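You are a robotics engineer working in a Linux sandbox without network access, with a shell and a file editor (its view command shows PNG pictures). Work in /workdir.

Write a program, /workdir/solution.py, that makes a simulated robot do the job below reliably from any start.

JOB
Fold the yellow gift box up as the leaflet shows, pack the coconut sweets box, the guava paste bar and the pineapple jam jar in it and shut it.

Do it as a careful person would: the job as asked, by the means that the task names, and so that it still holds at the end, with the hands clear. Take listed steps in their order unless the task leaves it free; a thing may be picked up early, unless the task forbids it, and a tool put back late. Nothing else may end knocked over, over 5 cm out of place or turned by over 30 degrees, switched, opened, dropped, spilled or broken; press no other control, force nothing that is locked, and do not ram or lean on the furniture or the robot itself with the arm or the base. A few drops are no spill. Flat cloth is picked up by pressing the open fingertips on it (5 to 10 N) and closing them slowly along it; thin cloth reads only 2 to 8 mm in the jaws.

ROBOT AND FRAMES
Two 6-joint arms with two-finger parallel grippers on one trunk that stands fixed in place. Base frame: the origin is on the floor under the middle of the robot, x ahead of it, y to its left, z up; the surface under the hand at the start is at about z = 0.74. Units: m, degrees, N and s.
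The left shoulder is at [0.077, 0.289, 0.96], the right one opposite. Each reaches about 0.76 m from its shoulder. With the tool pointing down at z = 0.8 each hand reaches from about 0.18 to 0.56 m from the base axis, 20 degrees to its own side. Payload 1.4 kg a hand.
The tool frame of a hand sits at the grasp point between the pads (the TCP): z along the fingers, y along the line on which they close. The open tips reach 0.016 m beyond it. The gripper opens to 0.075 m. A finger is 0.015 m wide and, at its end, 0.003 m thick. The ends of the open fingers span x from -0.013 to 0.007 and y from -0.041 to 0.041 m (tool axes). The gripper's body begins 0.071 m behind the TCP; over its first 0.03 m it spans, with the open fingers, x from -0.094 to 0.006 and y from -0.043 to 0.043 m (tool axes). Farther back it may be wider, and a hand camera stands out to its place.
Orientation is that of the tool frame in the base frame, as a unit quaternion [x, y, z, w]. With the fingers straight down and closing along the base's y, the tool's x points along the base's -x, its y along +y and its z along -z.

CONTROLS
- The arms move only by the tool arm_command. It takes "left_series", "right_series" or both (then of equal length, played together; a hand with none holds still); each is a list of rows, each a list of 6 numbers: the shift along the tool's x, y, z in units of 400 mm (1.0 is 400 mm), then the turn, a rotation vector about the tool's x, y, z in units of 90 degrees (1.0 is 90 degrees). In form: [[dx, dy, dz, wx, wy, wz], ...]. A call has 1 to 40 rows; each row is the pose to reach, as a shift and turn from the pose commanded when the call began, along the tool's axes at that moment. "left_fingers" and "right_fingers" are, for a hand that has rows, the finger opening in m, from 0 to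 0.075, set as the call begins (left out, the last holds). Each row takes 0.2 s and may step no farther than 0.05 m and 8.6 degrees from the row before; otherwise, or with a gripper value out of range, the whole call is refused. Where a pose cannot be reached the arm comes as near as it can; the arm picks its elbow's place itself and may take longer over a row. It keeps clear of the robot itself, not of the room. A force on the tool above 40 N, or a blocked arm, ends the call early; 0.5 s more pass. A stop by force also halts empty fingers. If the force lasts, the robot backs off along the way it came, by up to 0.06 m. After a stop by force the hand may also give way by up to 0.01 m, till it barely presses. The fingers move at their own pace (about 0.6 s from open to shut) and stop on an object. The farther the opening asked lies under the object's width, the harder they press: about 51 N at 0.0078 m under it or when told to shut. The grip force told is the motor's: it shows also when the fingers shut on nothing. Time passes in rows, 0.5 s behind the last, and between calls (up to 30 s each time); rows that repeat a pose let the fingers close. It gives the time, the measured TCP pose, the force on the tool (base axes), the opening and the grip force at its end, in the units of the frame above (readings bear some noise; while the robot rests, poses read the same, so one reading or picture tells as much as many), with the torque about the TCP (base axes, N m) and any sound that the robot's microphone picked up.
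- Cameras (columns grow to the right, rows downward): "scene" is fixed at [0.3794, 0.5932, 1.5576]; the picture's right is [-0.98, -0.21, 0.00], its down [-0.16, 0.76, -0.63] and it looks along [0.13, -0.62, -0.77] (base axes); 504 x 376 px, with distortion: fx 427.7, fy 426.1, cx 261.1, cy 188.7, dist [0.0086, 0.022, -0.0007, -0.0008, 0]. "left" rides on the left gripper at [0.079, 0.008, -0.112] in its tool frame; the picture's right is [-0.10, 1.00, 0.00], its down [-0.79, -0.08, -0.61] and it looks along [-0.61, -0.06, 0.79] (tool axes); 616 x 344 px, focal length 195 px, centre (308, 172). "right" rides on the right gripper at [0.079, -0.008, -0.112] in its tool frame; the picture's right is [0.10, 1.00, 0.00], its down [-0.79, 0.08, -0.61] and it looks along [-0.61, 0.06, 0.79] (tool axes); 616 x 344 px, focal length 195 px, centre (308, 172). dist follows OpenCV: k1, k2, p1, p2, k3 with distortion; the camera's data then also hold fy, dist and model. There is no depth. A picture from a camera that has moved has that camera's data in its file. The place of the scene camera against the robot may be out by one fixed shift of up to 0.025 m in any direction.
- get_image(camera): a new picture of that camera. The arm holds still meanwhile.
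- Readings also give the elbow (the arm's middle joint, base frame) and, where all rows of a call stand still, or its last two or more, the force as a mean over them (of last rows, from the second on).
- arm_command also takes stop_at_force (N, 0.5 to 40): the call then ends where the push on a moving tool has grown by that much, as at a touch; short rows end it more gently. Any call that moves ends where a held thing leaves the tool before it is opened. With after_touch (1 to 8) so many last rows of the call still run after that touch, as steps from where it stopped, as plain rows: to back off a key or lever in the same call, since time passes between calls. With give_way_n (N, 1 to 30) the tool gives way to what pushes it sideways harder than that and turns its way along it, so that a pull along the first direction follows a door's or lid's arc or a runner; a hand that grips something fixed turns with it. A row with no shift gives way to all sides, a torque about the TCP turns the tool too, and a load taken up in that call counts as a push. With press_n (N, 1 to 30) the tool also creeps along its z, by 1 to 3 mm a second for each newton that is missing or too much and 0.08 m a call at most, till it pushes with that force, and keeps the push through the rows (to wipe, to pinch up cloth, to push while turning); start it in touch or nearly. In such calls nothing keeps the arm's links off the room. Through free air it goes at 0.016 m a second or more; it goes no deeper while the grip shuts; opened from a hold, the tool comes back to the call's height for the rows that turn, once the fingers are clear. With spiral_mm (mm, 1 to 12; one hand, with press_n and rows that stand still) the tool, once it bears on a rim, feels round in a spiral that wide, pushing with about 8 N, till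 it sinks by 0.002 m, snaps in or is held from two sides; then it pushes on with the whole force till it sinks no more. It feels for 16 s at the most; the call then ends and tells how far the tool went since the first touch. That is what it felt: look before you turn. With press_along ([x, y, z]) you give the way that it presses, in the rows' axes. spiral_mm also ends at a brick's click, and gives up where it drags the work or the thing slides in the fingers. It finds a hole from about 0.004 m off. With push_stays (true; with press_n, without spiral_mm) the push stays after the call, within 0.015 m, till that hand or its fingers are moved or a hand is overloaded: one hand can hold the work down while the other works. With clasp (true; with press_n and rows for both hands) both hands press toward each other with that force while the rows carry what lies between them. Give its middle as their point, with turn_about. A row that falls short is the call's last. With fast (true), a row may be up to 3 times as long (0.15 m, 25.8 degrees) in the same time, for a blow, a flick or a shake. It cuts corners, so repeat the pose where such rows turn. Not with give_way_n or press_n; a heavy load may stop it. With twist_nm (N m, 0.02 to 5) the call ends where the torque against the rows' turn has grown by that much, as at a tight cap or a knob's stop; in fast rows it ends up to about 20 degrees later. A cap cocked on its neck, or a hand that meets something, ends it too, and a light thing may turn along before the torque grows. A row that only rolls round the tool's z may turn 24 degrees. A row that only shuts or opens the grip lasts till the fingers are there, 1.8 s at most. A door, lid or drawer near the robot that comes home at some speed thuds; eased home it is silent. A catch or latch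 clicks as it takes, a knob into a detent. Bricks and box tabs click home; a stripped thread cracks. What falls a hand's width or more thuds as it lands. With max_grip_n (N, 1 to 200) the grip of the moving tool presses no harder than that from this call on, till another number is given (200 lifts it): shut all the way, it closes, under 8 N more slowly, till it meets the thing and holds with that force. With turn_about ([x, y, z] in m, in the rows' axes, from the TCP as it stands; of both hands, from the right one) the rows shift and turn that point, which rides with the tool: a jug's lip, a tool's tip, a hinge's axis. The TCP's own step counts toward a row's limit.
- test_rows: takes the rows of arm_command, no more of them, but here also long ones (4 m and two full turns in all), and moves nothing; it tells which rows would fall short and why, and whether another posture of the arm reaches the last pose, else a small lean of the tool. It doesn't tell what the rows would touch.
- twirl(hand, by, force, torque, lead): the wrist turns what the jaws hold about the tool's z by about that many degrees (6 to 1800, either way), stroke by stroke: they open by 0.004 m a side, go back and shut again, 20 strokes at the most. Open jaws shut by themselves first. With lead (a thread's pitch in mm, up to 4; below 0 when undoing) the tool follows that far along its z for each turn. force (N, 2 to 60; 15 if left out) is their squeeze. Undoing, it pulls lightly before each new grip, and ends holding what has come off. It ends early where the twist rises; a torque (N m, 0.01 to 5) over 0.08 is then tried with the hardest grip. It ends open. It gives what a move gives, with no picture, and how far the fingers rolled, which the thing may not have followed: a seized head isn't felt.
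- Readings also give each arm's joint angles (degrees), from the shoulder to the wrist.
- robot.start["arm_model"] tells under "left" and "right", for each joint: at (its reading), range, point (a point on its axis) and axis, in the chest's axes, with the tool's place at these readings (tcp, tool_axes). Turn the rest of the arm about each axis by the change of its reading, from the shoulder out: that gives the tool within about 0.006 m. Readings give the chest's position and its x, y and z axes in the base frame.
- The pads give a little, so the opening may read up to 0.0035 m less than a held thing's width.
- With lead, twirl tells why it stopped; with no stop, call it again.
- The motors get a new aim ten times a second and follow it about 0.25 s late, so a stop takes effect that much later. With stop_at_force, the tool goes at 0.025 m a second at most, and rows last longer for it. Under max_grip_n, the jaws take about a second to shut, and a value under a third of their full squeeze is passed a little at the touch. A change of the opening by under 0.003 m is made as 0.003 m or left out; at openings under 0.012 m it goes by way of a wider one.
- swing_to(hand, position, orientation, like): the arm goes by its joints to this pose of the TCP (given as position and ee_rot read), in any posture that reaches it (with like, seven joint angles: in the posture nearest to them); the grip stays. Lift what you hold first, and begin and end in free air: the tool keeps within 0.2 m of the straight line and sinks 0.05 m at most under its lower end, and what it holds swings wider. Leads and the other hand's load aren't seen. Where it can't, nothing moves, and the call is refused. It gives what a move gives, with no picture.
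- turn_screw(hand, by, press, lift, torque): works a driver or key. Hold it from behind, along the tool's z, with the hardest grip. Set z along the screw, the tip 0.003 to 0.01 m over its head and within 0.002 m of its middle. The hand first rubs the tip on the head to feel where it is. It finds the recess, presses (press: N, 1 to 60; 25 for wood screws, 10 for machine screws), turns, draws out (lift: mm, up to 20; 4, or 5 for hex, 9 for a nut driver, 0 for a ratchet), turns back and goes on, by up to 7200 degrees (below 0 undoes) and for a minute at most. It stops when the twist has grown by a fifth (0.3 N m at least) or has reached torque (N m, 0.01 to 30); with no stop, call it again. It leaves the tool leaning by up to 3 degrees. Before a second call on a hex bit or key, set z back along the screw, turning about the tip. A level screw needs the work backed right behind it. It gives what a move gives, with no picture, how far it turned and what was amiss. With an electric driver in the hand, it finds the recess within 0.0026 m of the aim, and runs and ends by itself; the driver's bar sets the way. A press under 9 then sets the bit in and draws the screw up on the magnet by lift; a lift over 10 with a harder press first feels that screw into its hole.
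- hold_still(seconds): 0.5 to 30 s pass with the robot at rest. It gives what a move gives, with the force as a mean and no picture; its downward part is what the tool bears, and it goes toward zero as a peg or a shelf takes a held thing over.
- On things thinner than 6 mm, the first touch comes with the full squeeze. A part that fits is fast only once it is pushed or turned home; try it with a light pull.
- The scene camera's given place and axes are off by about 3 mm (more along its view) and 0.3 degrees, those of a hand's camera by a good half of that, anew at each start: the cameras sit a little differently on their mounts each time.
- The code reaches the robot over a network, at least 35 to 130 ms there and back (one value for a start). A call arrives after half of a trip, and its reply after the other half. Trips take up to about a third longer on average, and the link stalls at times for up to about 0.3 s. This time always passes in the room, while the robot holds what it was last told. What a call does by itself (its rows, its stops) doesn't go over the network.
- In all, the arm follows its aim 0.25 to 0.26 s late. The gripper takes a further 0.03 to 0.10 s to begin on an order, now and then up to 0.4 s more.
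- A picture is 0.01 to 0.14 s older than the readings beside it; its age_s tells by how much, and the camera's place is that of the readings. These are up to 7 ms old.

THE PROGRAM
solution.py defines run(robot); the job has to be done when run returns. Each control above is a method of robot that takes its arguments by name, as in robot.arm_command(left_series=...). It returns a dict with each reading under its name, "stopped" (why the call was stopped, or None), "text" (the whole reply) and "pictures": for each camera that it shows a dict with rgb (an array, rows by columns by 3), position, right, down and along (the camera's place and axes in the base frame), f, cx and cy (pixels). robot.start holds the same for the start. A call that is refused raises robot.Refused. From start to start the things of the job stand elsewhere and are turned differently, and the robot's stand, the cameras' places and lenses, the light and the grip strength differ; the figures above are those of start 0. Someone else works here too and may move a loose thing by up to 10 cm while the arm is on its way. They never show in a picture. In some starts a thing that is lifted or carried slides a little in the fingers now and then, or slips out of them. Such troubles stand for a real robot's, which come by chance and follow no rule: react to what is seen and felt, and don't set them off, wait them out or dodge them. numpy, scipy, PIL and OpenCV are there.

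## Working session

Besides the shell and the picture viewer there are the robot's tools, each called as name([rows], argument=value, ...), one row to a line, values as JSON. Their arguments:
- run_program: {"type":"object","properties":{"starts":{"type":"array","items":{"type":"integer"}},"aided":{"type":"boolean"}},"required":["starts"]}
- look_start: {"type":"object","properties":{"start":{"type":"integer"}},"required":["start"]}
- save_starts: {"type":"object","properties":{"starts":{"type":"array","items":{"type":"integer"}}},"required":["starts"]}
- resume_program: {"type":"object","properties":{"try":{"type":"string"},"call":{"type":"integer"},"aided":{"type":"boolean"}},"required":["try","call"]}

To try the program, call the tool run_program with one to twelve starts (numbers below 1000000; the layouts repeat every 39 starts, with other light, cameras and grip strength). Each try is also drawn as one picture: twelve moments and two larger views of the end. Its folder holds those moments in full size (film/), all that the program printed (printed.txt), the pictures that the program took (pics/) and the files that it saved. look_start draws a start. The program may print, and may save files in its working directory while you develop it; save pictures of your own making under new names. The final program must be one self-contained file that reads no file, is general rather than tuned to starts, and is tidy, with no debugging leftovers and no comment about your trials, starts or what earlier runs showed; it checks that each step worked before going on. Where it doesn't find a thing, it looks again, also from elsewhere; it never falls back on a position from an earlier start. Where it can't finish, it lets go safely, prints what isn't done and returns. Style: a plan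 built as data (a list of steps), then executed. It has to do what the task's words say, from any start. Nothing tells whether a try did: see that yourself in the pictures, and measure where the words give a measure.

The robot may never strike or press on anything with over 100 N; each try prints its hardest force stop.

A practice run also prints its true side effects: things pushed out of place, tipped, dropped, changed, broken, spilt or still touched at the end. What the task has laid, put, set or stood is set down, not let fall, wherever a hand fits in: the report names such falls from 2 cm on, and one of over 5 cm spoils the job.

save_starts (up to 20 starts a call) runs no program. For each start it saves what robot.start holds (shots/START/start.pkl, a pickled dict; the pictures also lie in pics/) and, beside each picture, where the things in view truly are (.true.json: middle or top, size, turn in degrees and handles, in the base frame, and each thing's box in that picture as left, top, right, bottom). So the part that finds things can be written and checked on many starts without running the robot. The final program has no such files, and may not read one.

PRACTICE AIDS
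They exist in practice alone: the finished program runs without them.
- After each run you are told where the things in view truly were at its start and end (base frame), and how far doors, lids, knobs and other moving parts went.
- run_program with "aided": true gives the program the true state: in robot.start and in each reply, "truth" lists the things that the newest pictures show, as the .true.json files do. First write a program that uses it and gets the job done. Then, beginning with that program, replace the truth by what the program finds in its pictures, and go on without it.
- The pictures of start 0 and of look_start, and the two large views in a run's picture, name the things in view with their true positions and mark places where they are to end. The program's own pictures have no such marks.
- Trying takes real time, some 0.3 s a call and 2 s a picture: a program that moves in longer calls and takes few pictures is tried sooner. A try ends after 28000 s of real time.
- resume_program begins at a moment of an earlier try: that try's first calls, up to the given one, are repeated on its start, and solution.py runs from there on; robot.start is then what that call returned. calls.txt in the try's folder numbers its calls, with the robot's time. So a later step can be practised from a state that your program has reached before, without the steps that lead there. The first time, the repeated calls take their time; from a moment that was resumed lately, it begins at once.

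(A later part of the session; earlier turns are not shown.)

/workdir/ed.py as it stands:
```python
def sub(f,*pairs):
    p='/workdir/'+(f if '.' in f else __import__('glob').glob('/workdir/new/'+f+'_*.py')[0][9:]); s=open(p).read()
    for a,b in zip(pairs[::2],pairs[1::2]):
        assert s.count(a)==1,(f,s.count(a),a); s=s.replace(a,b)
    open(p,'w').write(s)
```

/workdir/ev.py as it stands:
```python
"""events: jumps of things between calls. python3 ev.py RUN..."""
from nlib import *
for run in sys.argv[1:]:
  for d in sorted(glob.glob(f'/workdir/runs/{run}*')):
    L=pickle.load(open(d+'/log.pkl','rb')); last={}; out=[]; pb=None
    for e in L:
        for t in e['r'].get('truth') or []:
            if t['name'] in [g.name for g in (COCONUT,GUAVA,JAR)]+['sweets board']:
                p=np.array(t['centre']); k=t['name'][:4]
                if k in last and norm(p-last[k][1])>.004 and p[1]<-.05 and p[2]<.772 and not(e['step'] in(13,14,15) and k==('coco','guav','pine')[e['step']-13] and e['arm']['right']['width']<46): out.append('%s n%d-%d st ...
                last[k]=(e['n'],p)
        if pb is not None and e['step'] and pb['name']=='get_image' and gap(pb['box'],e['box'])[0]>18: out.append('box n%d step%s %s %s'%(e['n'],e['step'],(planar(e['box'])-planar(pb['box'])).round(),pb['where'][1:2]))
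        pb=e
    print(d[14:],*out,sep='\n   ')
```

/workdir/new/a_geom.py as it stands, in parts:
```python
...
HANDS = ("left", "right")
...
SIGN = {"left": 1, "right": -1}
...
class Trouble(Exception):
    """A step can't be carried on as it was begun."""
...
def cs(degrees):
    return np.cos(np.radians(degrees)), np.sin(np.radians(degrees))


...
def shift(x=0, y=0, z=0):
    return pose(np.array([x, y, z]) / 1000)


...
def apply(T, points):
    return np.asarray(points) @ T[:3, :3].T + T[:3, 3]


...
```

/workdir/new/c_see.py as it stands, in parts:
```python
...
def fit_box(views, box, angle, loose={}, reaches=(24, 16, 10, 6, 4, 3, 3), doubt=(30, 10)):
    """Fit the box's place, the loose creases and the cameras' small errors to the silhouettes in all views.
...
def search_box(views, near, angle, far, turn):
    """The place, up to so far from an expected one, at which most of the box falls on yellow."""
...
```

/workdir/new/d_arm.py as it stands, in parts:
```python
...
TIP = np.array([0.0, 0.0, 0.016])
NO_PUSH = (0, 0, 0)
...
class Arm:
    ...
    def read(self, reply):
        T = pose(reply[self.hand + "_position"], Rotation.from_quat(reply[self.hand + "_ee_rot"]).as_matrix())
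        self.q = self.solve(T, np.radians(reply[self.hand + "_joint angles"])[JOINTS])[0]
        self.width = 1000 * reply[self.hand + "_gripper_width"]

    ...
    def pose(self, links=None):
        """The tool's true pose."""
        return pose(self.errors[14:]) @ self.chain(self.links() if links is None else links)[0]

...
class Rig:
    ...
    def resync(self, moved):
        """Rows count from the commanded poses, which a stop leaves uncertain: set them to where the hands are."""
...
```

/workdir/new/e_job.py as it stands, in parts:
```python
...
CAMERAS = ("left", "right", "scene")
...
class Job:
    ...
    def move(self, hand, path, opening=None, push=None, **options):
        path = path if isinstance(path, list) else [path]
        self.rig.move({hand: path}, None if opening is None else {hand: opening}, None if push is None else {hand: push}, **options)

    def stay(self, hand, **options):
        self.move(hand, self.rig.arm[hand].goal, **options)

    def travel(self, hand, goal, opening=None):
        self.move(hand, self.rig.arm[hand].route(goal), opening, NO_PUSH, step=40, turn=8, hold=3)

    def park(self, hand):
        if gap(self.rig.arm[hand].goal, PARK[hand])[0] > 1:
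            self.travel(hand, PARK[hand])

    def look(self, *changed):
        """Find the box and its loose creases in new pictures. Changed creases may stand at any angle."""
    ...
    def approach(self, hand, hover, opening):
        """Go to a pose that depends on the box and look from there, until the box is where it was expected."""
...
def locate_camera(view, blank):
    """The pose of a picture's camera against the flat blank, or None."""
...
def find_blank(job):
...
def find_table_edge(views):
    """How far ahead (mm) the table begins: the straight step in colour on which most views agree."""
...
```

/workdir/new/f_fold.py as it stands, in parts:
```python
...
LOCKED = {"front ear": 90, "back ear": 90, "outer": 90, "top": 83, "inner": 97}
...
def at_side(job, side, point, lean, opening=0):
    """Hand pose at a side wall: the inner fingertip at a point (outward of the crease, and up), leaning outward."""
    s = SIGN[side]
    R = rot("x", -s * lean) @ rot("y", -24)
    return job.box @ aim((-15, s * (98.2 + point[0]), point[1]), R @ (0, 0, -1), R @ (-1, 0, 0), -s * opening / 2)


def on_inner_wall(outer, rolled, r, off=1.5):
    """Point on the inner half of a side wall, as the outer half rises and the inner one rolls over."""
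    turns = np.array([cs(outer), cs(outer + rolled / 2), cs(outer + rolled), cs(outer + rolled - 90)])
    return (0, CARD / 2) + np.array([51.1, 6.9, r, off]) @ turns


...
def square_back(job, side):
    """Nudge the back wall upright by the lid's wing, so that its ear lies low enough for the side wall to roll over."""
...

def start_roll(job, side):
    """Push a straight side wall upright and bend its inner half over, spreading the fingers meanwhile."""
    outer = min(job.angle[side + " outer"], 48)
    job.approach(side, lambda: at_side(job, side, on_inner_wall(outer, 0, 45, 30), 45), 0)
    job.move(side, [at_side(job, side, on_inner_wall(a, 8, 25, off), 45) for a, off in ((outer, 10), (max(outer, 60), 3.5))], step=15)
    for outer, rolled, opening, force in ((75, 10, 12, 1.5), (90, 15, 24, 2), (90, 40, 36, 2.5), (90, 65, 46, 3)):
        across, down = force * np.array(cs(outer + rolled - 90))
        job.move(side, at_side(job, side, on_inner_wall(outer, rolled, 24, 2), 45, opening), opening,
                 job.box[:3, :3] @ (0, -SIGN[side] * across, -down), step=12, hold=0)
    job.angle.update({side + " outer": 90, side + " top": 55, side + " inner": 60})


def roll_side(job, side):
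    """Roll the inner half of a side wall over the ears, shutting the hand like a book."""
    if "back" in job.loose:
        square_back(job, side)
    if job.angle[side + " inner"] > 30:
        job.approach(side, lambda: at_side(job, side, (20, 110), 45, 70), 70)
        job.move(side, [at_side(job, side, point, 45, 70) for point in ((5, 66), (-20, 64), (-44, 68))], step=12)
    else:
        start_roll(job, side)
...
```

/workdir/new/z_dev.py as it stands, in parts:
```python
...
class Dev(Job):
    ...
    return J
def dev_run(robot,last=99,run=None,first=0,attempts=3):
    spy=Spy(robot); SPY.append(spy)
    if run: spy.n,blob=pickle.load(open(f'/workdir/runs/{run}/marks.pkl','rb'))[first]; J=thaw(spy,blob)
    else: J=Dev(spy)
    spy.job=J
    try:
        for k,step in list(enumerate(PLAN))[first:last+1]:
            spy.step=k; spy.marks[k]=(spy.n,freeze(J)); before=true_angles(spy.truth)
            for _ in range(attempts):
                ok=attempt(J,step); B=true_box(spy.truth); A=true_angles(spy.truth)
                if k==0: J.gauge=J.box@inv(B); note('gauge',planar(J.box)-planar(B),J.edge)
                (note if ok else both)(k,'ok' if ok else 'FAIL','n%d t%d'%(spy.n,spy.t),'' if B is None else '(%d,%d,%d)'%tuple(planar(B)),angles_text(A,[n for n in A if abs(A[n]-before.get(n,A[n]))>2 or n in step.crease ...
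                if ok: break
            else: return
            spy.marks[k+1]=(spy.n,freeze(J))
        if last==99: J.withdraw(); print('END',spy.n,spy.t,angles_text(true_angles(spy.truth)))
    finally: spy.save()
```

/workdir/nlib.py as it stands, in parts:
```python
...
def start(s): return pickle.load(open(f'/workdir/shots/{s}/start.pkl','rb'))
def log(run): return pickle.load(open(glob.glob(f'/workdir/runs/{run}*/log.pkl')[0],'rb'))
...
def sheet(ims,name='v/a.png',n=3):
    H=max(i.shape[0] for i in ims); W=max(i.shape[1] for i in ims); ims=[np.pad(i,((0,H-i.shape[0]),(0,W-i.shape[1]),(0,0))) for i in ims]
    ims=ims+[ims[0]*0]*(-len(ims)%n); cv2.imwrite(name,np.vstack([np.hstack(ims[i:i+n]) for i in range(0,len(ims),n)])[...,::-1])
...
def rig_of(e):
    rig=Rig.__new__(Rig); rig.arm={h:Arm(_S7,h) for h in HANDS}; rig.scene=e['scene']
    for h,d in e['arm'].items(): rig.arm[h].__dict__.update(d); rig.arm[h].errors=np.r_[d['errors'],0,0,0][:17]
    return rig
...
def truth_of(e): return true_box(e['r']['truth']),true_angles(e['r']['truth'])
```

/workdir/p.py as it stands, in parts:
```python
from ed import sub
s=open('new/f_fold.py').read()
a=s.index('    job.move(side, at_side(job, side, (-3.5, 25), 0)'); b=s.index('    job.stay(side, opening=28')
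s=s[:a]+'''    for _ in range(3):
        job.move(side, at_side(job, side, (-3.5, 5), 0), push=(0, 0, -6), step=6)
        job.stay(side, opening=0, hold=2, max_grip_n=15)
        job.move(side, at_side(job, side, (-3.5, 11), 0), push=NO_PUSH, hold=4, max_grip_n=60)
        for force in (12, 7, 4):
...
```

```bash
cd /workdir && cat > edge9.py <<'E'
from nlib import *
P=np.array([start(k)['pictures']['scene']['position'] for k in range(39)]); d=norm(P-np.median(P,0),axis=1); o=np.argsort(-d)[:9]
for k in o: print(k,P[k])
sheet([cv2.resize(start(k)['pictures']['scene']['rgb'],(380,284)) for k in o])
E
python3 edge9.py
```

```text
17 [ 0.13 -0.33  1.57]
16 [0.36 1.42 1.71]
29 [-0.32  0.72  1.53]
15 [-0.15  0.48  1.35]
25 [-0.14  0.83  1.55]
38 [0.01 0.94 1.6 ]
26 [0.21 1.05 1.54]
19 [0.13 0.99 1.48]
8 [0.08 0.79 1.74]
```

View /workdir/v/a.png

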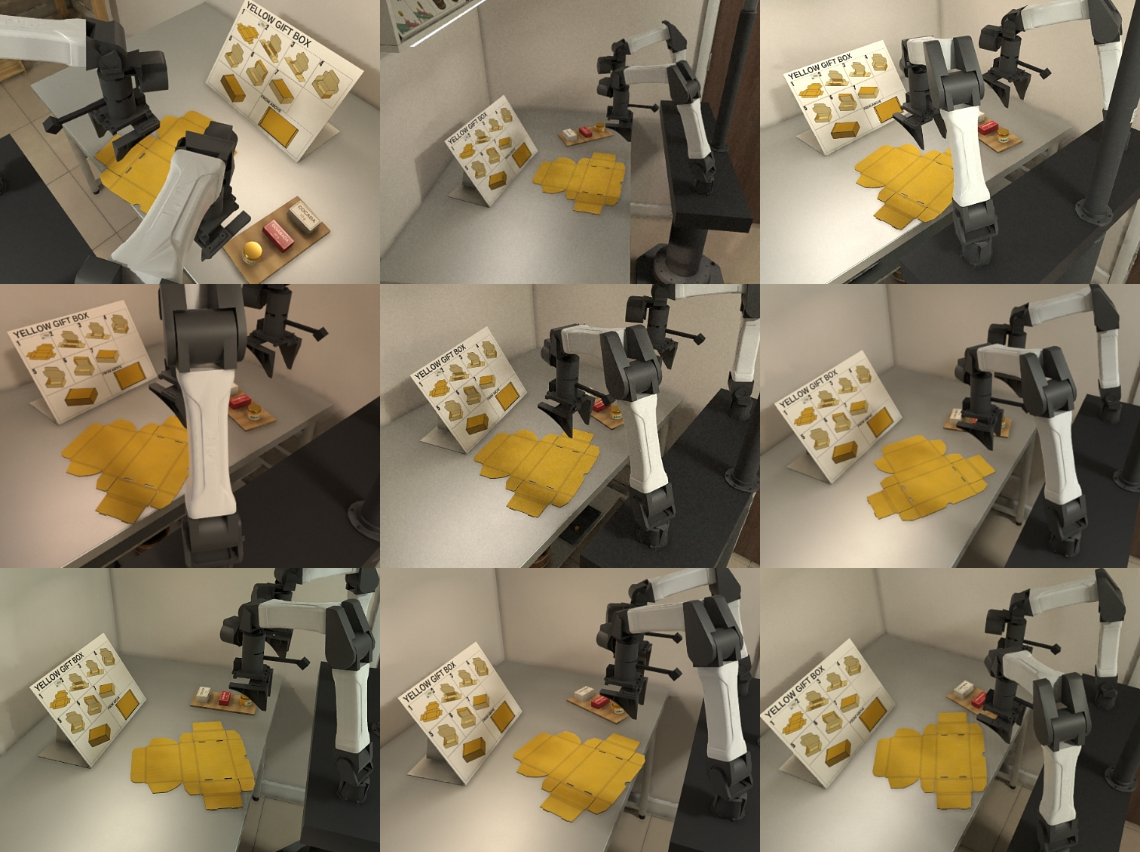

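```bash
cd /workdir && python3 - <<'E'
from ed import sub
sub('e','''def find_blank(job):
    for camera in CAMERAS[::-1]:
        view = job.rig.view(camera, (10, 2))
        blank, _, agree, in_sight = fit_box([view], search_box([view], job.box, {}, 180, 60), {})
        if agree > max(60, 0.85 * in_sight):
            return blank
''','''def find_blank(views, near):
    """The blank's place in the clearest view that shows it, and that view."""
    for view in sorted(views, key=lambda view: -np.sum(view.card)):
        blank, _, agree, in_sight = fit_box([view], search_box([view], near, {}, 180, 60), {})
        if agree > max(60, 0.85 * in_sight):
            return blank, view
''','''    rig, sights = job.rig, []
''','''    rig, sights, overviews = job.rig, [], []
''','''    job.box = blank = find_blank(job)
''','','''rig.view(hand, (20, 4))))
        job.park(hand)
    seen = [None] * len(sights)
''','''rig.view(hand, (20, 4))))
            overviews.append(rig.view("scene", (15, 0.3)))
        job.park(hand)
    blank, overview = find_blank(overviews, job.box)
    job.box, seen = blank, [None] * len(sights)
''','''    view = rig.view("scene", (15, 0.3))
    scene = locate_camera(view, job.box)
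''','''    scene = locate_camera(overview, job.box)
''','''    for arm, q, heading, other in sights:
        other.T = arm.camera(q, heading)
    job.edge = find_table_edge([view] + [sight.view for sight in sights])
''','''    for arm, q, heading, view in sights:
        view.T = arm.camera(q, heading)
    job.edge = find_table_edge([overview] + [sight.view for sight in sights])
''')
E
cat > ck.py <<'E'
"""click phases: python3 ck.py RUN..."""
from nlib import *
for run in sys.argv[1:]:
  for d in sorted(glob.glob(f'/workdir/runs/{run}*')):
    L=pickle.load(open(d+'/log.pkl','rb'))
    for step,h in((10,'left'),(12,'right')):
        E=[e for e in L if e['step']==step and e['name']=='arm_command']; i=next((i for i,e in enumerate(E) if e['kw'].get('max_grip_n')==60),None)
        if i is None: continue
        s=d[18:]+' '+h[0]
        for e in E[i:i+14]:
            if h+'_series' not in e['kw'] and False: continue
            A=truth_of(e)[1]; rig=rig_of(e); a=rig.arm[h]; a.read(e['r']); z=apply(inv(e['box'])@a.pose(),TIP)[2]*1000
            if z>30: continue
            s+=' |%s w%.1f z%.0f %.0f/%.1f%s%s'%(e['kw'].get('max_grip_n',''),a.width,z,A.get(h+' top',0),A.get(h+' top',0)+A.get(h+' inner',0),' CLICK'*('click' in e['r']['text']),' stop'*bool(e['r']['stopped']))
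            if 'click' in e['r']['text']: break
        else: s+=' later' if any('click' in e['r']['text'] for e in E) else ' NONE'
        print(s)
E
python3 ck.py 081 082 083
```

```text
start41 l |60 w8.6 z7 71/180.2 |12 w9.0 z4 81/180.5 CLICK
start56 l |60 w8.4 z7 70/180.1 |12 w9.0 z2 80/180.4 CLICK
start56 r |60 w8.4 z7 80/180.6 CLICK stop
start71 l |60 w8.5 z9 70/180.1 |12 w9.2 z1 81/180.4 CLICK
start77 l |60 w8.6 z9 69/180.0 |12 w9.0 z3 77/180.4 |7 w9.2 z1 82/180.4 CLICK
start77 r |60 w8.6 z10 69/180.1 |12 w8.6 z4 69/180.1 |7 w8.6 z4 69/180.1 |4 w8.6 z4 69/180.0 | w17.4 z6 73/180.2 |4 w9.0 z6 73/180.3 | w9.0 z7 73/180.3 | w27.9 z7 76/179.8 later
start117 l |60 w8.5 z8 70/180.2 |12 w9.1 z2 79/180.4 |7 w9.3 z1 80/180.4 CLICK
start117 r |60 w8.6 z11 72/180.2 |12 w9.1 z3 75/180.3 |7 w9.1 z4 77/180.3 |4 w9.3 z5 77/180.3 | w18.1 z8 78/180.3 |4 w9.1 z7 79/180.4 | w9.1 z8 79/180.4 | w28.0 z8 79/179.1 later
start118 l |60 w8.5 z10 70/180.2 |12 w9.2 z4 80/180.5 CLICK
start118 r |60 w8.5 z8 73/180.3 |12 w9.2 z2 74/180.2 |7 w9.2 z2 76/180.3 |4 w9.4 z2 76/180.3 | w18.2 z6 77/180.3 |4 w9.4 z5 78/180.3 | w9.4 z6 78/180.3 | w28.1 z6 79/180.0 later
start155 l |60 w8.4 z8 72/180.2 |12 w9.0 z4 77/180.3 |7 w9.2 z1 83/180.5 CLICK
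start155 r |60 w8.4 z9 68/180.0 |12 w9.0 z3 71/180.1 |7 w9.2 z3 73/180.1 |4 w9.2 z3 73/180.2 | w18.1 z6 76/180.2 |4 w9.2 z6 77/180.3 | w9.2 z7 77/180.4 | w28.1 z7 78/179.0 later
start120 l |60 w8.5 z8 71/180.1 |12 w9.1 z2 80/180.4 CLICK
start120 r |60 w8.6 z10 72/180.2 |12 w9.1 z6 73/180.2 |7 w9.2 z7 76/180.3 |4 w9.4 z7 76/180.3 | w17.9 z9 76/180.3 |4 w9.4 z8 77/180.3 | w9.4 z9 77/180.3 | w28.2 z9 78/179.0 later
start121 l |60 w8.5 z6 72/180.2 |12 w9.2 z1 81/180.4 CLICK
start121 r |60 w8.5 z8 73/180.3 |12 w9.2 z3 75/180.3 |7 w9.2 z3 77/180.3 |4 w9.2 z3 78/180.3 | w18.1 z5 78/180.3 |4 w9.3 z5 78/180.3 | w9.3 z6 78/180.3 | w28.2 z7 79/179.1 later
start122 l |60 w8.3 z7 69/180.1 |12 w9.2 z0 76/180.3 |7 w9.2 z1 80/180.4 CLICK
start122 r |60 w8.3 z10 77/180.4 |12 w9.2 z3 79/180.4 |7 w9.2 z3 80/180.4 CLICK
start123 l |60 w8.5 z9 70/180.2 |12 w8.5 z6 70/180.1 |7 w8.5 z6 70/180.1 |4 w8.5 z6 70/180.1 | w18.4 z3 70/177.6 stop | w30.4 z4 70/177.5 NONE
start126 l |60 w8.4 z6 69/180.1 |12 w9.0 z2 77/180.4 |7 w9.3 z2 80/180.4 CLICK
start126 r |60 w8.4 z7 71/180.2 |12 w9.0 z4 72/180.1 |7 w9.3 z2 75/180.3 |4 w9.3 z2 75/180.3 | w18.0 z5 76/180.3 |4 w9.3 z4 77/180.3 | w9.3 z5 77/180.3 | w28.1 z6 78/179.0 later
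```

```bash
cd /workdir && cat > q.py <<'E'
from nlib import *
for run,step,h in (('083_start123',10,'left'),('081_start77',12,'right'),('081_start77',10,'left'),('083_start120',12,'right')):
    L=log(run); E=[e for e in L if e['step']==step and e['name']=='arm_command']; i=next((i for i,e in enumerate(E) if e['kw'].get('max_grip_n')==60),None); print(run,h)
    for e in E[i-2:i+6]: r=e['r']; print('  ',e['n'],e['kw'],r['t'],r[h+'_gripper_width'],r[h+'_grip_force'],r[h+'_wrist_force'])
print(E[i+1]['r']['text'][:900])
E
python3 q.py
```

```text
083_start123 left
   293 {} 472.6 0.0266 7.5 [-3.2, 0.2, 11.5]
   294 {'max_grip_n': 15, 'left_fingers': 0.0} 473.8 0.026 12.4 [-1.8, 0.4, 15.8]
   295 {'max_grip_n': 60} 475.4 0.0085 42.6 [3.2, 0.0, -2.7]
   296 {'max_grip_n': 12} 476.8 0.0085 42.5 [-1.4, 0.0, 19.9]
   297 {'max_grip_n': 7} 478.0 0.0085 42.5 [-4.9, 0.0, 20.7]
   298 {'max_grip_n': 4} 479.2 0.0085 42.7 [-0.5, -0.3, 21.9]
   299 {'left_fingers': 0.018} 480.0 0.0184 0.0 [-2.6, 0.7, 5.9]
   301 {'left_fingers': 0.0304} 482.2 0.0304 0.0 [0.0, 0.6, 3.2]
081_start77 right
   355 {} 536.2 0.0275 9.2 [-2.2, -2.7, 6.9]
   356 {'max_grip_n': 15, 'right_fingers': 0.0} 537.3 0.0275 9.3 [-3.1, -2.0, 7.1]
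   357 {'max_grip_n': 60} 539.1 0.0086 40.8 [-0.9, -1.4, -0.8]
   358 {'max_grip_n': 12} 540.6 0.0086 41.0 [1.9, -0.9, 15.5]
   359 {'max_grip_n': 7} 541.8 0.0086 40.7 [-1.6, -4.0, 14.9]
   360 {'max_grip_n': 4} 542.9 0.0086 41.1 [1.4, -0.9, 17.0]
   361 {'right_fingers': 0.018} 544.3 0.0174 0.0 [-1.0, -0.9, 8.7]
   362 {'max_grip_n': 4, 'right_fingers': 0.0} 546.5 0.009 8.8 [-0.5, -0.5, 7.3]
081_start77 left
   295 {} 464.1 0.0275 5.1 [-2.5, -0.2, 8.9]
   296 {'max_grip_n': 15, 'left_fingers': 0.0} 465.2 0.0266 12.3 [-1.6, 0.2, 15.7]
   297 {'max_grip_n': 60} 467.0 0.0086 47.2 [-0.3, -0.4, -1.4]
   298 {'max_grip_n': 12} 468.3 0.009 15.2 [-1.4, 0.2, 17.4]
   299 {'max_grip_n': 7} 469.5 0.0092 7.3 [-3.9, 1.5, 15.6]
   300 {'max_grip_n': 4} 470.6 0.0092 6.4 [1.2, 0.9, 11.7]
   301 {} 472.0 0.0092 6.5 [-0.6, 1.6, -1.8]
   302 {'left_fingers': 0.028} 473.1 0.0284 0.2 [-1.2, 0.7, 1.3]
083_start120 right
   390 {} 640.8 0.0277 8.6 [-1.5, -2.4, 7.1]
   391 {'max_grip_n': 15, 'right_fingers': 0.0} 642.0 0.0274 14.0 [-1.4, -2.6, 7.2]
   392 {'max_grip_n': 60} 643.5 0.0086 43.2 [-2.3, -4.1, 0.2]
   393 {'max_grip_n': 12} 644.9 0.0091 13.0 [-0.7, -1.6, 18.0]
   394 {'max_grip_n': 7} 646.1 0.0092 6.3 [1.8, -0.3, 15.3]
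   395 {'max_grip_n': 4} 647.3 0.0094 6.2 [0.6, 0.6, 13.2]
   396 {'right_fingers': 0.018} 648.7 0.0179 0.1 [1.0, -1.3, 5.3]
   397 {'max_grip_n': 4, 'right_fingers': 0.0} 650.5 0.0094 5.4 [0.2, -2.3, 8.2]
t: 644.9
left_position: [0.3736, 0.2673, 0.7846]
left_ee_rot: [0.656, 0.699, -0.183, 0.219]
left_wrist_force: [-0.5, 0.6, -1.6]
left_mean force: [0.09, 0.05, -0.89]
left_ft_torque: [0.0, 0.02, 0.01]
left_gripper_width: 0.0026
left_grip_force: 51.0
left_joint angles: [-3.9, 23.7, 0.0, 125.5, 28.8, 56.9, -89.6]
left_elbow: [0.186, 0.3082, 1.2019]
right_position: [0.4165, 0.1091, 0.7587]
right_ee_rot: [-0.051, 0.979, 0.005, 0.196]
right_wrist_force: [-0.7, -1.6, 18.0]
right_mean force: [-0.04, -1.11, 16.08]
right_ft_torque: [0.03, 0.04, 0.04]
right_gripper_width: 0.0091
right_grip_force: 13.0
right_joint angles: [50.8, 66.8, 0.0, 51.7, 45.5, 106.1, 42.6]
right_elbow: [0.2259, -0.0969, 1.0641]
right joints allow a turn about the tool's z of: [70.0, -50.0]
chest position: [-0.0002, -0.0003, 0.9599]
chest axes: [[1.0, 0.0, 0.0002], [0.0, 1.0, 0.0001], [-0.0002, -0.0001, 1.0]]
```

```bash
cd /workdir && python3 tr.py 083_start123 352 385 back,Lo,Lt,Li | cut -c1-150; grep look runs/083_start123/detail.txt | tail -8
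```

```text
352 hold:790:746 r(-63,-57,27)e(2,1,2)a1 w2.5 box+3,+1,+1 back83 Li58  
353 hold:792:751 r(-53,-56,29)e(5,2,2)a2 w2.5 box+8,+1,+0 z2 t1 back82 Li58  
354 hold:794 box+6,+1,+0 back82 Li58  
355 lock_side:1145:680 l(-18,88,81)e(-3,0,-4)a1 w0.0 box+6,+0,+0 Lo50 Lt52 Li58  
359 lock_side:1150:1109 l(94,106,109)e(-3,-2,-1)a1 w0.0 box+2,-2,+0 Lo50 Lt52 Li58  
360 lock_side:1150:1109 l(49,111,111)e(7,3,1)a2 w0.0 box+0,-1,+2 z3 t2 Lo50 Lt52 Li58  
361 lock_side:1150:1109 l(19,213,108)e(-1,-2,-2)a1 w0.0 box+0,-2,+1 back87 Lo50 Lt52 Li58  
362 lock_side:1150:1111 l(-17,143,84)e(-2,0,-1)a1 w70.3 box+0,-2,+1 Lo50 Lt52 Li58  
366 lock_side:1150:1112 l(-17,84,40)e(-2,5,-3)a1 w70.3 box+3,-2,+0 back86 Lo59 Lt53 Li59  
367 lock_side:1150:1119 l(-24,89,27)e(-9,3,-15)a3 w52.2 box+3,-3,+0 Lo48 Lt55 Li67  
368 lock_side:1150:1119 l(-23,89,26)e(-8,4,-9)a2 w49.0 box+4,-3,-1 Lo50 Lt27 Li96  
369 lock_side:1150:1119 l(-22,88,23)e(-7,3,-6)a2 w46.9 box+5,-4,-1 Lo52 Lt14 Li108  
370 lock_side:1150:1119 l(-22,88,21)e(-7,2,-3)a2 w46.0 box+5,-4,-1 back87 Lo55 Lt4 Li117  
371 lock_side:1150:1119 l(-22,86,21)e(-7,-3,1)a2 w46.0 box+5,-4,-1 back87 Lo60 Lt2 Li118  
372 lock_side:1150:1121 l(-13,82,12)e(2,-13,7)a3 w49.8 r(-56,-64,26)e(3,-4,-1)a2 w2.5 box+10,-13,-3 back92 Lo69 Lt12 Li107  
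373 lock_side:1150:1122 l(-13,82,11)e(2,-12,6)a3 w49.9 box+10,-13,-3 back91 Lo68 Lt15 Li104  
374 lock_side:1150:1123 box+9,-11,-3 back91 Lo68 Lt13 Li106  
375 lock_side:1150:1126 l(-14,96,2)e(1,1,-2)a1 w50.1 box+9,-11,-3 Lo54 Lt32 Li90  
376 lock_side:1150:1126 l(-15,97,3)e(0,2,-1)a1 w49.9 box+9,-11,-3 Lo54 Lt32 Li90  
377 lock_side:1150:1126 box+9,-11,-3 Lo54 Lt32 Li90  
378 lock_side:1150:1129 l(-14,96,4)e(1,1,0)a0 w50.1 box+9,-11,-3 Lo54 Lt32 Li90  
379 lock_side:1150:1130 l(-14,96,4)e(1,1,0)a0 w50.1 box+9,-11,-3 Lo54 Lt32 Li90  
380 lock_side:1150:1121 box+9,-11,-3 Lo54 Lt32 Li90  
381 lock_side:1150:1122 l(-14,96,4)e(1,1,-1)a0 w49.8 box+9,-11,-3 Lo54 Lt31 Li90  
382 lock_side:1150:1123 l(-14,94,8)e(1,-1,-3)a0 w49.3 box+8,-10,-3 Lo59 Lt24 Li93  
383 lock_side:1150:1126 l(-19,96,2)e(-4,2,-2)a0 w49.6 box+7,-10,-2 Lo55 Lt29 Li91  
384 lock_side:1150:1126 l(-19,96,2)e(-4,2,-2)a1 w49.8 box+7,-10,-2 Lo55 Lt30 Li90  
385 lock_side:1150:1126 box+7,-10,-2 Lo55 Lt30 Li90  
  look 311 [-1. -1. -0.] front-5
  look 349 [-4. -0. -0.] front6
  look 358 [-3.  2. -0.] Lt31 Li39
  look 402 [ 1. -7. -2.] Lo-22 Lt126 Li100
```

```bash
cd /workdir && python3 - <<'E'
s=open('new/f_fold.py').read()
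i=s.index('def roll_side(job, side):')
s=s[:i]+'''def resume_roll(job, side):
    """Straddle a side wall that is curled already, and push it upright with the outer fingertip."""
    def at(outer, r=33, off=2, opening=75):
        return at_side(job, side, np.array([r, off, opening]) @ [cs(outer), cs(outer - 90), cs(135)], 45, opening)

    job.approach(side, lambda: shift(z=55) @ at(45, off=30), 75)
    job.look(side + " outer")
    job.move(side, [at(45, off=30), at(45, off=8)], step=12)
    job.move(side, [at(a) for a in (55, 70, 80, 90)], push=job.box[:3, :3] @ (0, -SIGN[side] * 4, 0), step=8)
    job.move(side, at(90, 27, opening=62), 62, step=8)


def sink_tabs(job, side):
    """Squeeze the rolled wall flat, then slide the fingers down it in a light grip, so that the tabs find their slots."""
    def at(height):
        return at_side(job, side, (-3.5, height), 0)

    def slide(*forces):
        for force in forces:
            if not job.rig.clicks:
                job.move(side, at(4), push=(0, 0, -13), hold=2, max_grip_n=force)
        job.move(side, at(7), push=NO_PUSH, hold=2)

    for _ in range(3):
        job.move(side, at(5), push=(0, 0, -6), step=6)
        job.stay(side, opening=0, hold=2, max_grip_n=15)
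        job.move(side, at(11), push=NO_PUSH, hold=4, max_grip_n=60)
        slide(12, 7)
        if job.rig.clicks:
            break
        job.move(side, at(14), 18, hold=2)
        job.stay(side, opening=0, hold=5, max_grip_n=10)
        if job.rig.arm[side].width < 11.5:
            slide(10)
            break
    job.stay(side, opening=28, hold=2)
    job.move(side, [at(40), at_side(job, side, (-3.5, 72), 22)], step=15)


def roll_side(job, side):
    """Roll the inner half of a side wall over the ears, shutting the hand like a book."""
    if "back" in job.loose:
        square_back(job, side)
    (resume_roll if job.angle[side + " inner"] > 30 else start_roll)(job, side)
    for rolled, r, low, force in ((90, 24, 22, 4), (110, 25, 20, 5), (125, 27, 18, 5), (140, 29, 16, 6), (155, 32, 14, 6)):
        tip = on_inner_wall(90, rolled, r)
        span = np.array([2.5, low]) - tip
        lean = min(45, np.degrees(np.arctan2(-span[1], span[0])))
        job.move(side, at_side(job, side, tip, lean, norm(span)), norm(span), (0, 0, -force), step=8, max_grip_n=25)
    sink_tabs(job, side)


def lock_side(job, side):
    """Roll a side wall over and, if need be, press on its top until the tabs click into their slots."""
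    parts = {f"{side} {part}": angle for part, angle in LOCKED.items()}
    if not job.rig.clicks:
        roll_side(job, side)
    job.angle.update(parts)
    for force in (7, 11, None):
        job.travel(side, at_side(job, side, (-10, 85), 45), 0)
        job.look(side + " outer")
        if job.angle[side + " outer"] < 72:
            job.angle.update({side + " top": 55, side + " inner": 60})
            job.rig.clicks = 0
            raise Trouble("the wall sprang back")
        if job.rig.clicks:
            break
        if force is None:
            raise Trouble("the tabs did not click")
        job.move(side, at_side(job, side, (-15, 58), 45))
        job.move(side, at_side(job, side, (-15, 45), 45), push=job.box[:3, :3] @ (0, SIGN[side] * 1.5, -force), step=4, hold=4)
    job.angle.update(parts, front=89, back=89)
    job.loose -= {"front", "back", *parts}


'''
open('new/f_fold.py','w').write(s)
from ed import sub
sub('z',"first=0,attempts=3):","first=0,attempts=3,at=None):","    else: J=Dev(spy)\n","""    else: J=Dev(spy)
    if at:
        e=next(e for e in pickle.load(open(f'/workdir/runs/{run}/log.pkl','rb')) if e['n']==at); J.box,J.angle,J.loose,J.grip=e['box'],e['angle'],e['loose'],None; spy.n=at; spy.job=J; J.rig.clicks=0
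        for h,a in J.rig.arm.items(): a.read(spy.start); a.heading=e['arm'][h]['heading']
        J.rig.resync(HANDS)
""")
E
tail -c 200 new/e_job.py | cat -A | tail -4; ./nmk "last=12,run='083_start123',first=10,at=345"
```

```text
        view.T = arm.camera(q, heading)$
    job.edge = find_table_edge([overview] + [sight.view for sight in sights])$
$
$
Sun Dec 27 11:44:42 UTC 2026
resume 083_start123 273
```

resume_program(try="083_start123", call=345, aided=true)

```text
start 123: the program ran to its end; ended at 712 s after 127 calls; force stops 1, the hardest at 40 N; side effects: sweets box front is still touched; picture: runs/084_start123/film.png
truly, at the start (base frame, m): yellow gift box middle [0.48, 0.069, 0.741], turned -105.0 degrees; coconut sweets box middle [0.566, -0.212, 0.765], turned -77.0 degrees; yellow gift box inside top [0.484, 0.068, 0.743], turned -105.0 degrees; guava paste bar middle [0.483, -0.228, 0.762], turned -77.0 degrees; pineapple jam jar middle [0.402, -0.243, 0.769], turned -80.0 degrees; yellow gift box right inner wall middle [0.432, -0.106, 0.741], turned to 0.0 degrees (shut 90.0, open 0.0); yellow gift box right front ear middle [0.371, -0.025, 0.741], turned to -0.0 degrees (shut 90.0, open 0.0); yellow gift box front wall middle [0.402, 0.09, 0.741], turned to 0.0 degrees (shut 90.0, open 0.0); sweets board middle [0.483, -0.228, 0.745], turned -80.0 degrees; yellow gift box right wall top middle [0.44, -0.079, 0.741], turned to 0.0 degrees (shut 90.0, open 0.0); yellow gift box right outer wall middle [0.447, -0.051, 0.741], turned to -0.0 degrees (shut 90.0, open 0.0); yellow gift box right back ear middle [0.526, -0.068, 0.741], turned to 0.0 degrees (shut 90.0, open 0.0); yellow gift box left front ear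 middle [0.434, 0.205, 0.741], turned to -0.0 degrees (shut 90.0, open 0.0); yellow gift box left outer wall middle [0.513, 0.188, 0.741], turned to -0.0 degrees (shut 90.0, open 0.0); yellow gift box right lid wing middle [0.61, -0.077, 0.741], turned to 0.0 degrees (shut 90.0, open 0.0); yellow gift box back wall middle [0.56, 0.047, 0.741], turned to -0.0 degrees (shut 90.0, open 0.0)
truly, at the end (base frame, m): yellow gift box middle [0.443, 0.202, 0.742], turned -87.0 degrees; coconut sweets box middle [0.566, -0.212, 0.765], turned -77.0 degrees; yellow gift box inside top [0.447, 0.202, 0.743], turned -87.0 degrees; pineapple jam jar middle [0.402, -0.243, 0.769], turned -80.0 degrees; yellow gift box right wall top middle [0.448, 0.107, 0.793], turned to 81.6 degrees (shut 90.0, open 0.0); yellow gift box left inner wall middle [0.438, 0.294, 0.769], turned to 98.9 degrees (shut 90.0, open 0.0); yellow gift box left wall top middle [0.438, 0.297, 0.793], turned to 80.2 degrees (shut 90.0, open 0.0); yellow gift box right inner wall middle [0.448, 0.111, 0.769], turned to 97.5 degrees (shut 90.0, open 0.0); yellow gift box right front ear middle [0.416, 0.106, 0.766], turned to 89.5 degrees (shut 90.0, open 0.0); yellow gift box left outer wall middle [0.438, 0.301, 0.767], turned to 89.5 degrees (shut 90.0, open 0.0); yellow gift box right outer wall middle [0.448, 0.104, 0.767], turned to 89.5 degrees (shut 90.0, open 0.0); yellow gift box front wall middle [0.386, 0.199, 0.767], turned to 89.6 degrees (shut 90.0, open 0.0); yellow gift box right lid wing middle [0.508, 0.1, 0.849], turned to 0.1 degrees (shut 90.0, open 0.0); yellow gift box right back ear middle [0.48, 0.109, 0.766], turned to 89.5 degrees (shut 90.0, open 0.0); yellow gift box lid middle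 [0.503, 0.205, 0.847], turned to -1.8 degrees (shut 90.0, open 0.0); yellow gift box back wall middle [0.5, 0.205, 0.767], turned to 89.3 degrees (shut 90.0, open 0.0)
truly, parts that move: yellow gift box right inner wall turns from 90 (shut) to 0 (open) degrees: 0 at the start, 0 to 108.1 on the way, 97.5 at the end; yellow gift box right front ear turns from 90 (shut) to 0 (open) degrees: -0 at the start, -0 to 158.3 on the way, 89.5 at the end; yellow gift box front wall turns from 90 (shut) to 0 (open) degrees: 0 at the start, 0 to 96.3 on the way, 89.6 at the end; yellow gift box right wall top turns from 90 (shut) to 0 (open) degrees: 0 at the start, 0 to 98.7 on the way, 81.6 at the end; yellow gift box right outer wall turns from 90 (shut) to 0 (open) degrees: -0 at the start, -0.7 to 90.5 on the way, 89.5 at the end; yellow gift box right back ear turns from 90 (shut) to 0 (open) degrees: 0 at the start, -21.4 to 153.6 on the way, 89.5 at the end; yellow gift box left front ear turns from 90 (shut) to 0 (open) degrees: -0 at the start, -0 to 157.7 on the way, 89.5 at the end; yellow gift box left outer wall turns from 90 (shut) to 0 (open) degrees: -0 at the start, -0 to 90.5 on the way, 89.5 at the end
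```

```bash
cd /workdir && grep -v look runs/084_start123/detail.txt; python3 tr.py 084_start123 368 392 Lo,Lt,Li | cut -c1-130; python3 ck.py 084
```

```text
10 ok n398 t618 (456,162,7) front88 Lbe90 Lo90 Lt80 Li99 Lw4
11 ok n428 t657 (426,209,5) front90 Ro42
  ! 448 stopped in row 3 (right hand): the held thing left [('lock_side', 1167)]
12 ok n472 t711 (443,202,2) Ro90 Rt82 Ri98
369 lock_side:1167:1154 l(-16,101,44)e(-1,0,-1)a0 w75.0 box+3,-1,+0 Lo50 Lt57 Li63  
370 lock_side:1167:1154 l(-19,73,58)e(-4,0,-2)a1 w75.0 box+3,-2,+0 Lo90 Lt56 Li63  
371 lock_side:1167:1154 l(-17,75,49)e(-2,-3,0)a1 w60.7 box+4,-5,-1 Lo90 Lt56 Li63  
372 lock_side:1167:1159 l(-18,90,35)e(-3,3,-7)a1 w48.1 box+5,-6,-1 Lo64 Lt56 Li63  
373 lock_side:1167:1159 l(-17,89,34)e(-2,5,0)a1 w43.9 box+5,-6,-1 Lo69 Lt47 Li74  
374 lock_side:1167:1159 l(-18,86,33)e(-3,1,3)a1 w40.9 box+5,-6,-1 Lo77 Lt27 Li96  
375 lock_side:1167:1159 l(-17,85,31)e(-2,-1,6)a2 w37.2 box+5,-6,-1 Lo81 Lt15 Li112  
376 lock_side:1167:1159 l(-17,85,29)e(-2,-4,9)a2 w33.8 box+5,-6,-1 Lo84 Lt8 Li123  
377 lock_side:1167:1160 l(-17,87,14)e(-2,-8,9)a3 w20.6 box+5,-6,-1 Lo90 Lt25 Li135  
378 lock_side:1167:1160 l(-20,90,3)e(-5,-5,-2)a1 w16.1 box+5,-6,-1 Lo90 Lt60 Li111  
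379 lock_side:1167:1160 l(-19,94,7)e(-4,-1,-4)a1 w8.4 box+4,-4,-1 z1 t1 Lo90 Lt65 Li115  
380 lock_side:1167:1160 l(-22,94,2)e(-7,-1,-2)a2 w9.0 box+4,-4,-1 Lo90 Lt66 Li114  
381 lock_side:1167:1160 box+4,-4,-1 Lo90 Lt67 Li113  
382 lock_side:1167:1160 box+4,-4,-1 Lo90 Lt67 Li113  
383 lock_side:1167:1160 l(-15,95,13)e(0,0,-1)a1 w18.3 box+4,-4,-1 Lo90 Lt64 Li110  
384 lock_side:1167:1160 l(-15,94,13)e(0,-1,-1)a0 w9.0 box+4,-3,-1 Lo90 Lt66 Li114  
385 lock_side:1167:1160 l(-17,94,5)e(-2,-1,1)a1 w9.3 box+4,-3,-1 Lo90 Lt75 Li106  
386 lock_side:1167:1160 box+4,-3,-1 Lo90 Lt75 Li105  
387 lock_side:1167:1160 l(-16,94,6)e(-1,-1,-1)a0 w28.1 box+4,-3,-1 Lo90 Lt74 Li105  
388 lock_side:1167:1160 l(-17,97,70)e(-2,2,-2)a1 w28.1 box+4,-3,-1 Lo90 Lt74 Li105  
389 lock_side:1170:680 l(-17,89,81)e(-2,1,-4)a1 w0.0 box+4,-3,-1 Lo90 Lt74 Li105  
start123 l |60 w8.4 z7 65/179.9 |12 w9.0 z2 66/179.9 |7 w9.2 z2 67/179.9 | w9.2 z4 67/179.9 | w18.3 z13 64/174.5 |10 w9.0 z13 66/179.9 |10 w9.3 z5 75/180.2 | w9.2 z7 75/180.2 | w28.1 z6 74/178.9 later
start123 r |60 w8.4 z10 72/180.2 |12 w9.0 z5 73/180.2 |7 w9.2 z5 76/180.3 | w9.2 z9 76/180.3 | w18.1 z10 78/179.0 |10 w8.7 z10 79/180.4 |10 w8.7 z5 79/180.5 | w8.7 z8 79/180.4 | w27.8 z9 79/179.0 later
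```

```bash
cd /workdir && python3 - <<'E'
s=open('new/f_fold.py').read()
i=s.index('def start_roll(job, side):'); j=s.index('def sink_tabs'); k=s.index('def roll_side(job, side):'); l=s.index('def lock_side')
s=s[:i]+'''def toward_box(job, side, across, down):
    return job.box[:3, :3] @ (0, -SIGN[side] * across, -down)


def shut_like_book(job, side, across, *stages):
    """Close the hand with one fingertip on the inner half of a side wall and the other low on its outer half."""
    for rolled, r, low, down in stages:
        tip = on_inner_wall(90, rolled, r)
        span = np.array([2.5, low]) - tip
        lean = min(45, np.degrees(np.arctan2(-span[1], span[0])))
        job.move(side, at_side(job, side, tip, lean, norm(span)), norm(span), toward_box(job, side, across, down), step=8, max_grip_n=25)


def roll_straight(job, side):
    """Push a straight side wall upright and roll its inner half over the ears, spreading the fingers meanwhile."""
    outer = min(job.angle[side + " outer"], 48)
    job.approach(side, lambda: at_side(job, side, on_inner_wall(outer, 0, 45, 30), 45), 0)
    job.move(side, [at_side(job, side, on_inner_wall(a, 8, 25, off), 45) for a, off in ((outer, 10), (max(outer, 60), 3.5))], step=15)
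    for outer, rolled, opening, force in ((75, 10, 12, 1.5), (90, 15, 24, 2), (90, 40, 36, 2.5), (90, 65, 46, 3)):
        job.move(side, at_side(job, side, on_inner_wall(outer, rolled, 24, 2), 45, opening), opening,
                 toward_box(job, side, *force * np.array(cs(outer + rolled - 90))), step=12, hold=0)
    job.angle.update({side + " outer": 90, side + " top": 55, side + " inner": 60})
    shut_like_book(job, side, 0, (90, 24, 22, 4), (110, 25, 20, 5), (125, 27, 18, 5), (140, 29, 16, 6), (155, 32, 14, 6))


def roll_curled(job, side):
    """Straddle a side wall that is curled already, push it upright with the outer fingertip and roll it over the ears."""
    def at(outer, opening=62, off=2):
        return at_side(job, side, np.array([33, off, opening]) @ [cs(outer), cs(outer - 90), cs(135)], 45, opening)

    job.approach(side, lambda: shift(z=55) @ at(45, off=30), 62)
    job.look(side + " outer")
    job.move(side, [at(45, off=30), at(45, off=8)], step=12)
    for outer, opening in ((55, 62), (68, 56), (80, 50), (90, 44)):
        job.move(side, at(outer, opening), opening, toward_box(job, side, 3, 0), step=8, hold=0)
    shut_like_book(job, side, 2, (105, 26, 33, 1), (125, 27, 30, 3), (140, 29, 24, 5), (155, 32, 16, 6))


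'''+s[j:k]+s[l:]
s=s.replace('''        roll_side(job, side)
''','''        if "back" in job.loose:
            square_back(job, side)
        (roll_curled if job.angle[side + " inner"] > 30 else roll_straight)(job, side)
        sink_tabs(job, side)
''').replace("push=job.box[:3, :3] @ (0, SIGN[side] * 1.5, -force)","push=toward_box(job, side, -1.5, force)")
open('new/f_fold.py','w').write(s)
E
./nmk "last=10,run='083_start123',first=10,at=345"
```

```text
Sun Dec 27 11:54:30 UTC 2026
resume 083_start123 273
```

resume_program(try="083_start123", call=345, aided=true)

```text
start 123: the program ran to its end; ended at 610 s after 48 calls; force stops 0; side effects: sweets box front is still touched; picture: runs/085_start123/film.png
truly, at the start (base frame, m): yellow gift box middle [0.48, 0.069, 0.741], turned -105.0 degrees; coconut sweets box middle [0.566, -0.212, 0.765], turned -77.0 degrees; yellow gift box inside top [0.484, 0.068, 0.743], turned -105.0 degrees; guava paste bar middle [0.483, -0.228, 0.762], turned -77.0 degrees; pineapple jam jar middle [0.402, -0.243, 0.769], turned -80.0 degrees; yellow gift box right inner wall middle [0.432, -0.106, 0.741], turned to 0.0 degrees (shut 90.0, open 0.0); yellow gift box right front ear middle [0.371, -0.025, 0.741], turned to -0.0 degrees (shut 90.0, open 0.0); yellow gift box front wall middle [0.402, 0.09, 0.741], turned to 0.0 degrees (shut 90.0, open 0.0); sweets board middle [0.483, -0.228, 0.745], turned -80.0 degrees; yellow gift box right wall top middle [0.44, -0.079, 0.741], turned to 0.0 degrees (shut 90.0, open 0.0); yellow gift box right outer wall middle [0.447, -0.051, 0.741], turned to -0.0 degrees (shut 90.0, open 0.0); yellow gift box right back ear middle [0.526, -0.068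, 0.741], turned to 0.0 degrees (shut 90.0, open 0.0); yellow gift box left front ear middle [0.434, 0.205, 0.741], turned to -0.0 degrees (shut 90.0, open 0.0); yellow gift box left outer wall middle [0.513, 0.188, 0.741], turned to -0.0 degrees (shut 90.0, open 0.0); yellow gift box right lid wing middle [0.61, -0.077, 0.741], turned to 0.0 degrees (shut 90.0, open 0.0); yellow gift box back wall middle [0.56, 0.047, 0.741], turned to -0.0 degrees (shut 90.0, open 0.0)
truly, at the end (base frame, m): yellow gift box middle [0.459, 0.164, 0.741], turned -82.0 degrees; coconut sweets box middle [0.566, -0.212, 0.765], turned -77.0 degrees; yellow gift box inside top [0.462, 0.165, 0.743], turned -82.0 degrees; guava paste bar middle [0.483, -0.228, 0.762], turned -77.0 degrees; yellow gift box right front ear middle [0.438, 0.066, 0.767], turned to 90.2 degrees (shut 90.0, open 0.0); yellow gift box left wall top middle [0.446, 0.259, 0.793], turned to 84.0 degrees (shut 90.0, open 0.0); yellow gift box left front ear middle [0.413, 0.254, 0.767], turned to 89.5 degrees (shut 90.0, open 0.0); yellow gift box front wall middle [0.401, 0.156, 0.767], turned to 87.1 degrees (shut 90.0, open 0.0); yellow gift box left inner wall middle [0.446, 0.255, 0.768], turned to 95.6 degrees (shut 90.0, open 0.0); yellow gift box left outer wall middle [0.445, 0.262, 0.767], turned to 89.5 degrees (shut 90.0, open 0.0); yellow gift box right outer wall middle [0.475, 0.041, 0.742], turned to 0.3 degrees (shut 90.0, open 0.0); yellow gift box left back ear middle [0.478, 0.263, 0.767], turned to 89.5 degrees (shut 90.0, open 0.0); yellow gift box left lid wing middle [0.503, 0.277, 0.849], turned to 1.3 degrees (shut 90.0, open 0.0); yellow gift box right back ear middle [0.504, 0.074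, 0.767], turned to 89.1 degrees (shut 90.0, open 0.0); yellow gift box right wall top middle [0.479, 0.013, 0.742], turned to 0.7 degrees (shut 90.0, open 0.0); yellow gift box right inner wall middle [0.483, -0.015, 0.743], turned to 0.5 degrees (shut 90.0, open 0.0)
truly, parts that move: yellow gift box right inner wall turns from 90 (shut) to 0 (open) degrees: 0 at the start, 0 to 0.5 on the way, 0.5 at the end; yellow gift box right front ear turns from 90 (shut) to 0 (open) degrees: -0 at the start, -0 to 90.3 on the way, 90.2 at the end; yellow gift box front wall turns from 90 (shut) to 0 (open) degrees: 0 at the start, 0 to 90.7 on the way, 87.1 at the end; yellow gift box right wall top turns from 90 (shut) to 0 (open) degrees: 0 at the start, 0 to 0.7 on the way, 0.7 at the end; yellow gift box right outer wall turns from 90 (shut) to 0 (open) degrees: -0 at the start, -0 to 0.4 on the way, 0.3 at the end; yellow gift box right back ear turns from 90 (shut) to 0 (open) degrees: 0 at the start, 0 to 89.2 on the way, 89.1 at the end; yellow gift box left front ear turns from 90 (shut) to 0 (open) degrees: -0 at the start, -0 to 90.5 on the way, 89.5 at the end; yellow gift box left outer wall turns from 90 (shut) to 0 (open) degrees: -0 at the start, -0 to 90.5 on the way, 89.5 at the end
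```

```bash
cd /workdir && grep -v look runs/085_start123/detail.txt; python3 tr.py 085_start123 369 388 Lo,Lt,Li | cut -c18-130; python3 ck.py 085
```

```text
10 ok n393 t610 (458,164,7) front87 Lbe90 Lo90 Lt84 Li96
0:1131 l(-17,104,38)e(-2,-1,-1)a0 w61.8 box+3,-2,+0 Lo50 Lt57 Li63  
0:1133 l(-20,92,47)e(-5,-5,-1)a1 w61.9 box+3,-2,+0 Lo62 Lt57 Li63  
0:1133 l(-20,89,48)e(-5,-4,-1)a1 w56.1 box+3,-2,+0 Lo73 Lt56 Li63  
0:1133 l(-19,86,49)e(-4,-2,-1)a1 w50.5 box+3,-3,+0 Lo83 Lt56 Li63  
0:1133 l(-18,84,48)e(-3,-1,-1)a1 w44.9 box+4,-3,-1 Lo90 Lt56 Li63  
0:1134 l(-16,82,43)e(-1,-2,0)a1 w38.2 box+5,-5,-1 Lo88 Lt56 Li63  
0:1134 l(-16,83,36)e(-1,-2,1)a1 w33.3 box+5,-6,-1 Lo87 Lt62 Li66  
0:1134 l(-20,84,23)e(-5,-2,-6)a1 w29.4 box+5,-5,-1 Lo86 Lt69 Li78  
0:1134 l(-30,86,10)e(-15,-3,-11)a3 w25.8 box+5,-6,-1 Lo88 Lt75 Li85  
1:1149 l(-26,87,2)e(-11,-8,-3)a3 w25.5 box+4,-5,-1 Lo88 Lt77 Li86  
1:1150 l(-26,86,2)e(-11,-8,-3)a3 w22.3 box+4,-5,-1 Lo89 Lt77 Li88  
1:1151 l(-22,94,6)e(-7,0,-5)a2 w8.7 box+7,-4,-1 Lo90 Lt69 Li111  
1:1152 l(-25,95,2)e(-10,0,-2)a2 w8.7 box+6,-3,-1 Lo90 Lt70 Li110  
1:1152 box+6,-3,-1 Lo90 Lt70 Li110  
1:1152 box+6,-3,-1 Lo90 Lt70 Li110  
1:1155 l(-14,95,13)e(1,1,-1)a0 w17.7 box+6,-3,-1 Lo90 Lt74 Li104  
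1:1156 l(-13,96,14)e(2,1,0)a0 w9.3 box+7,-3,-1 Lo90 Lt76 Li105  
1:1158 l(-17,95,2)e(-2,0,-2)a1 w9.3 box+7,-3,-1 Lo90 Lt84 Li96 click 
1:1158 box+6,-3,-1 Lo90 Lt84 Li96  
1:1160 l(-14,94,7)e(1,-1,0)a0 w28.3 box+6,-3,-1 Lo90 Lt84 Li96  
start123 l |60 w8.7 z6 69/180.1 |12 w8.7 z2 70/180.1 |7 w8.7 z2 70/180.1 | w8.7 z5 70/180.1 | w17.7 z13 74/178.9 |10 w9.3 z14 76/180.3 |10 w9.3 z2 84/180.5 CLICK
```

```bash
cd /workdir; ./nmk "last=99"; cp -r new new_ctx9a
```

```text
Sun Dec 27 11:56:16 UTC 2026
```

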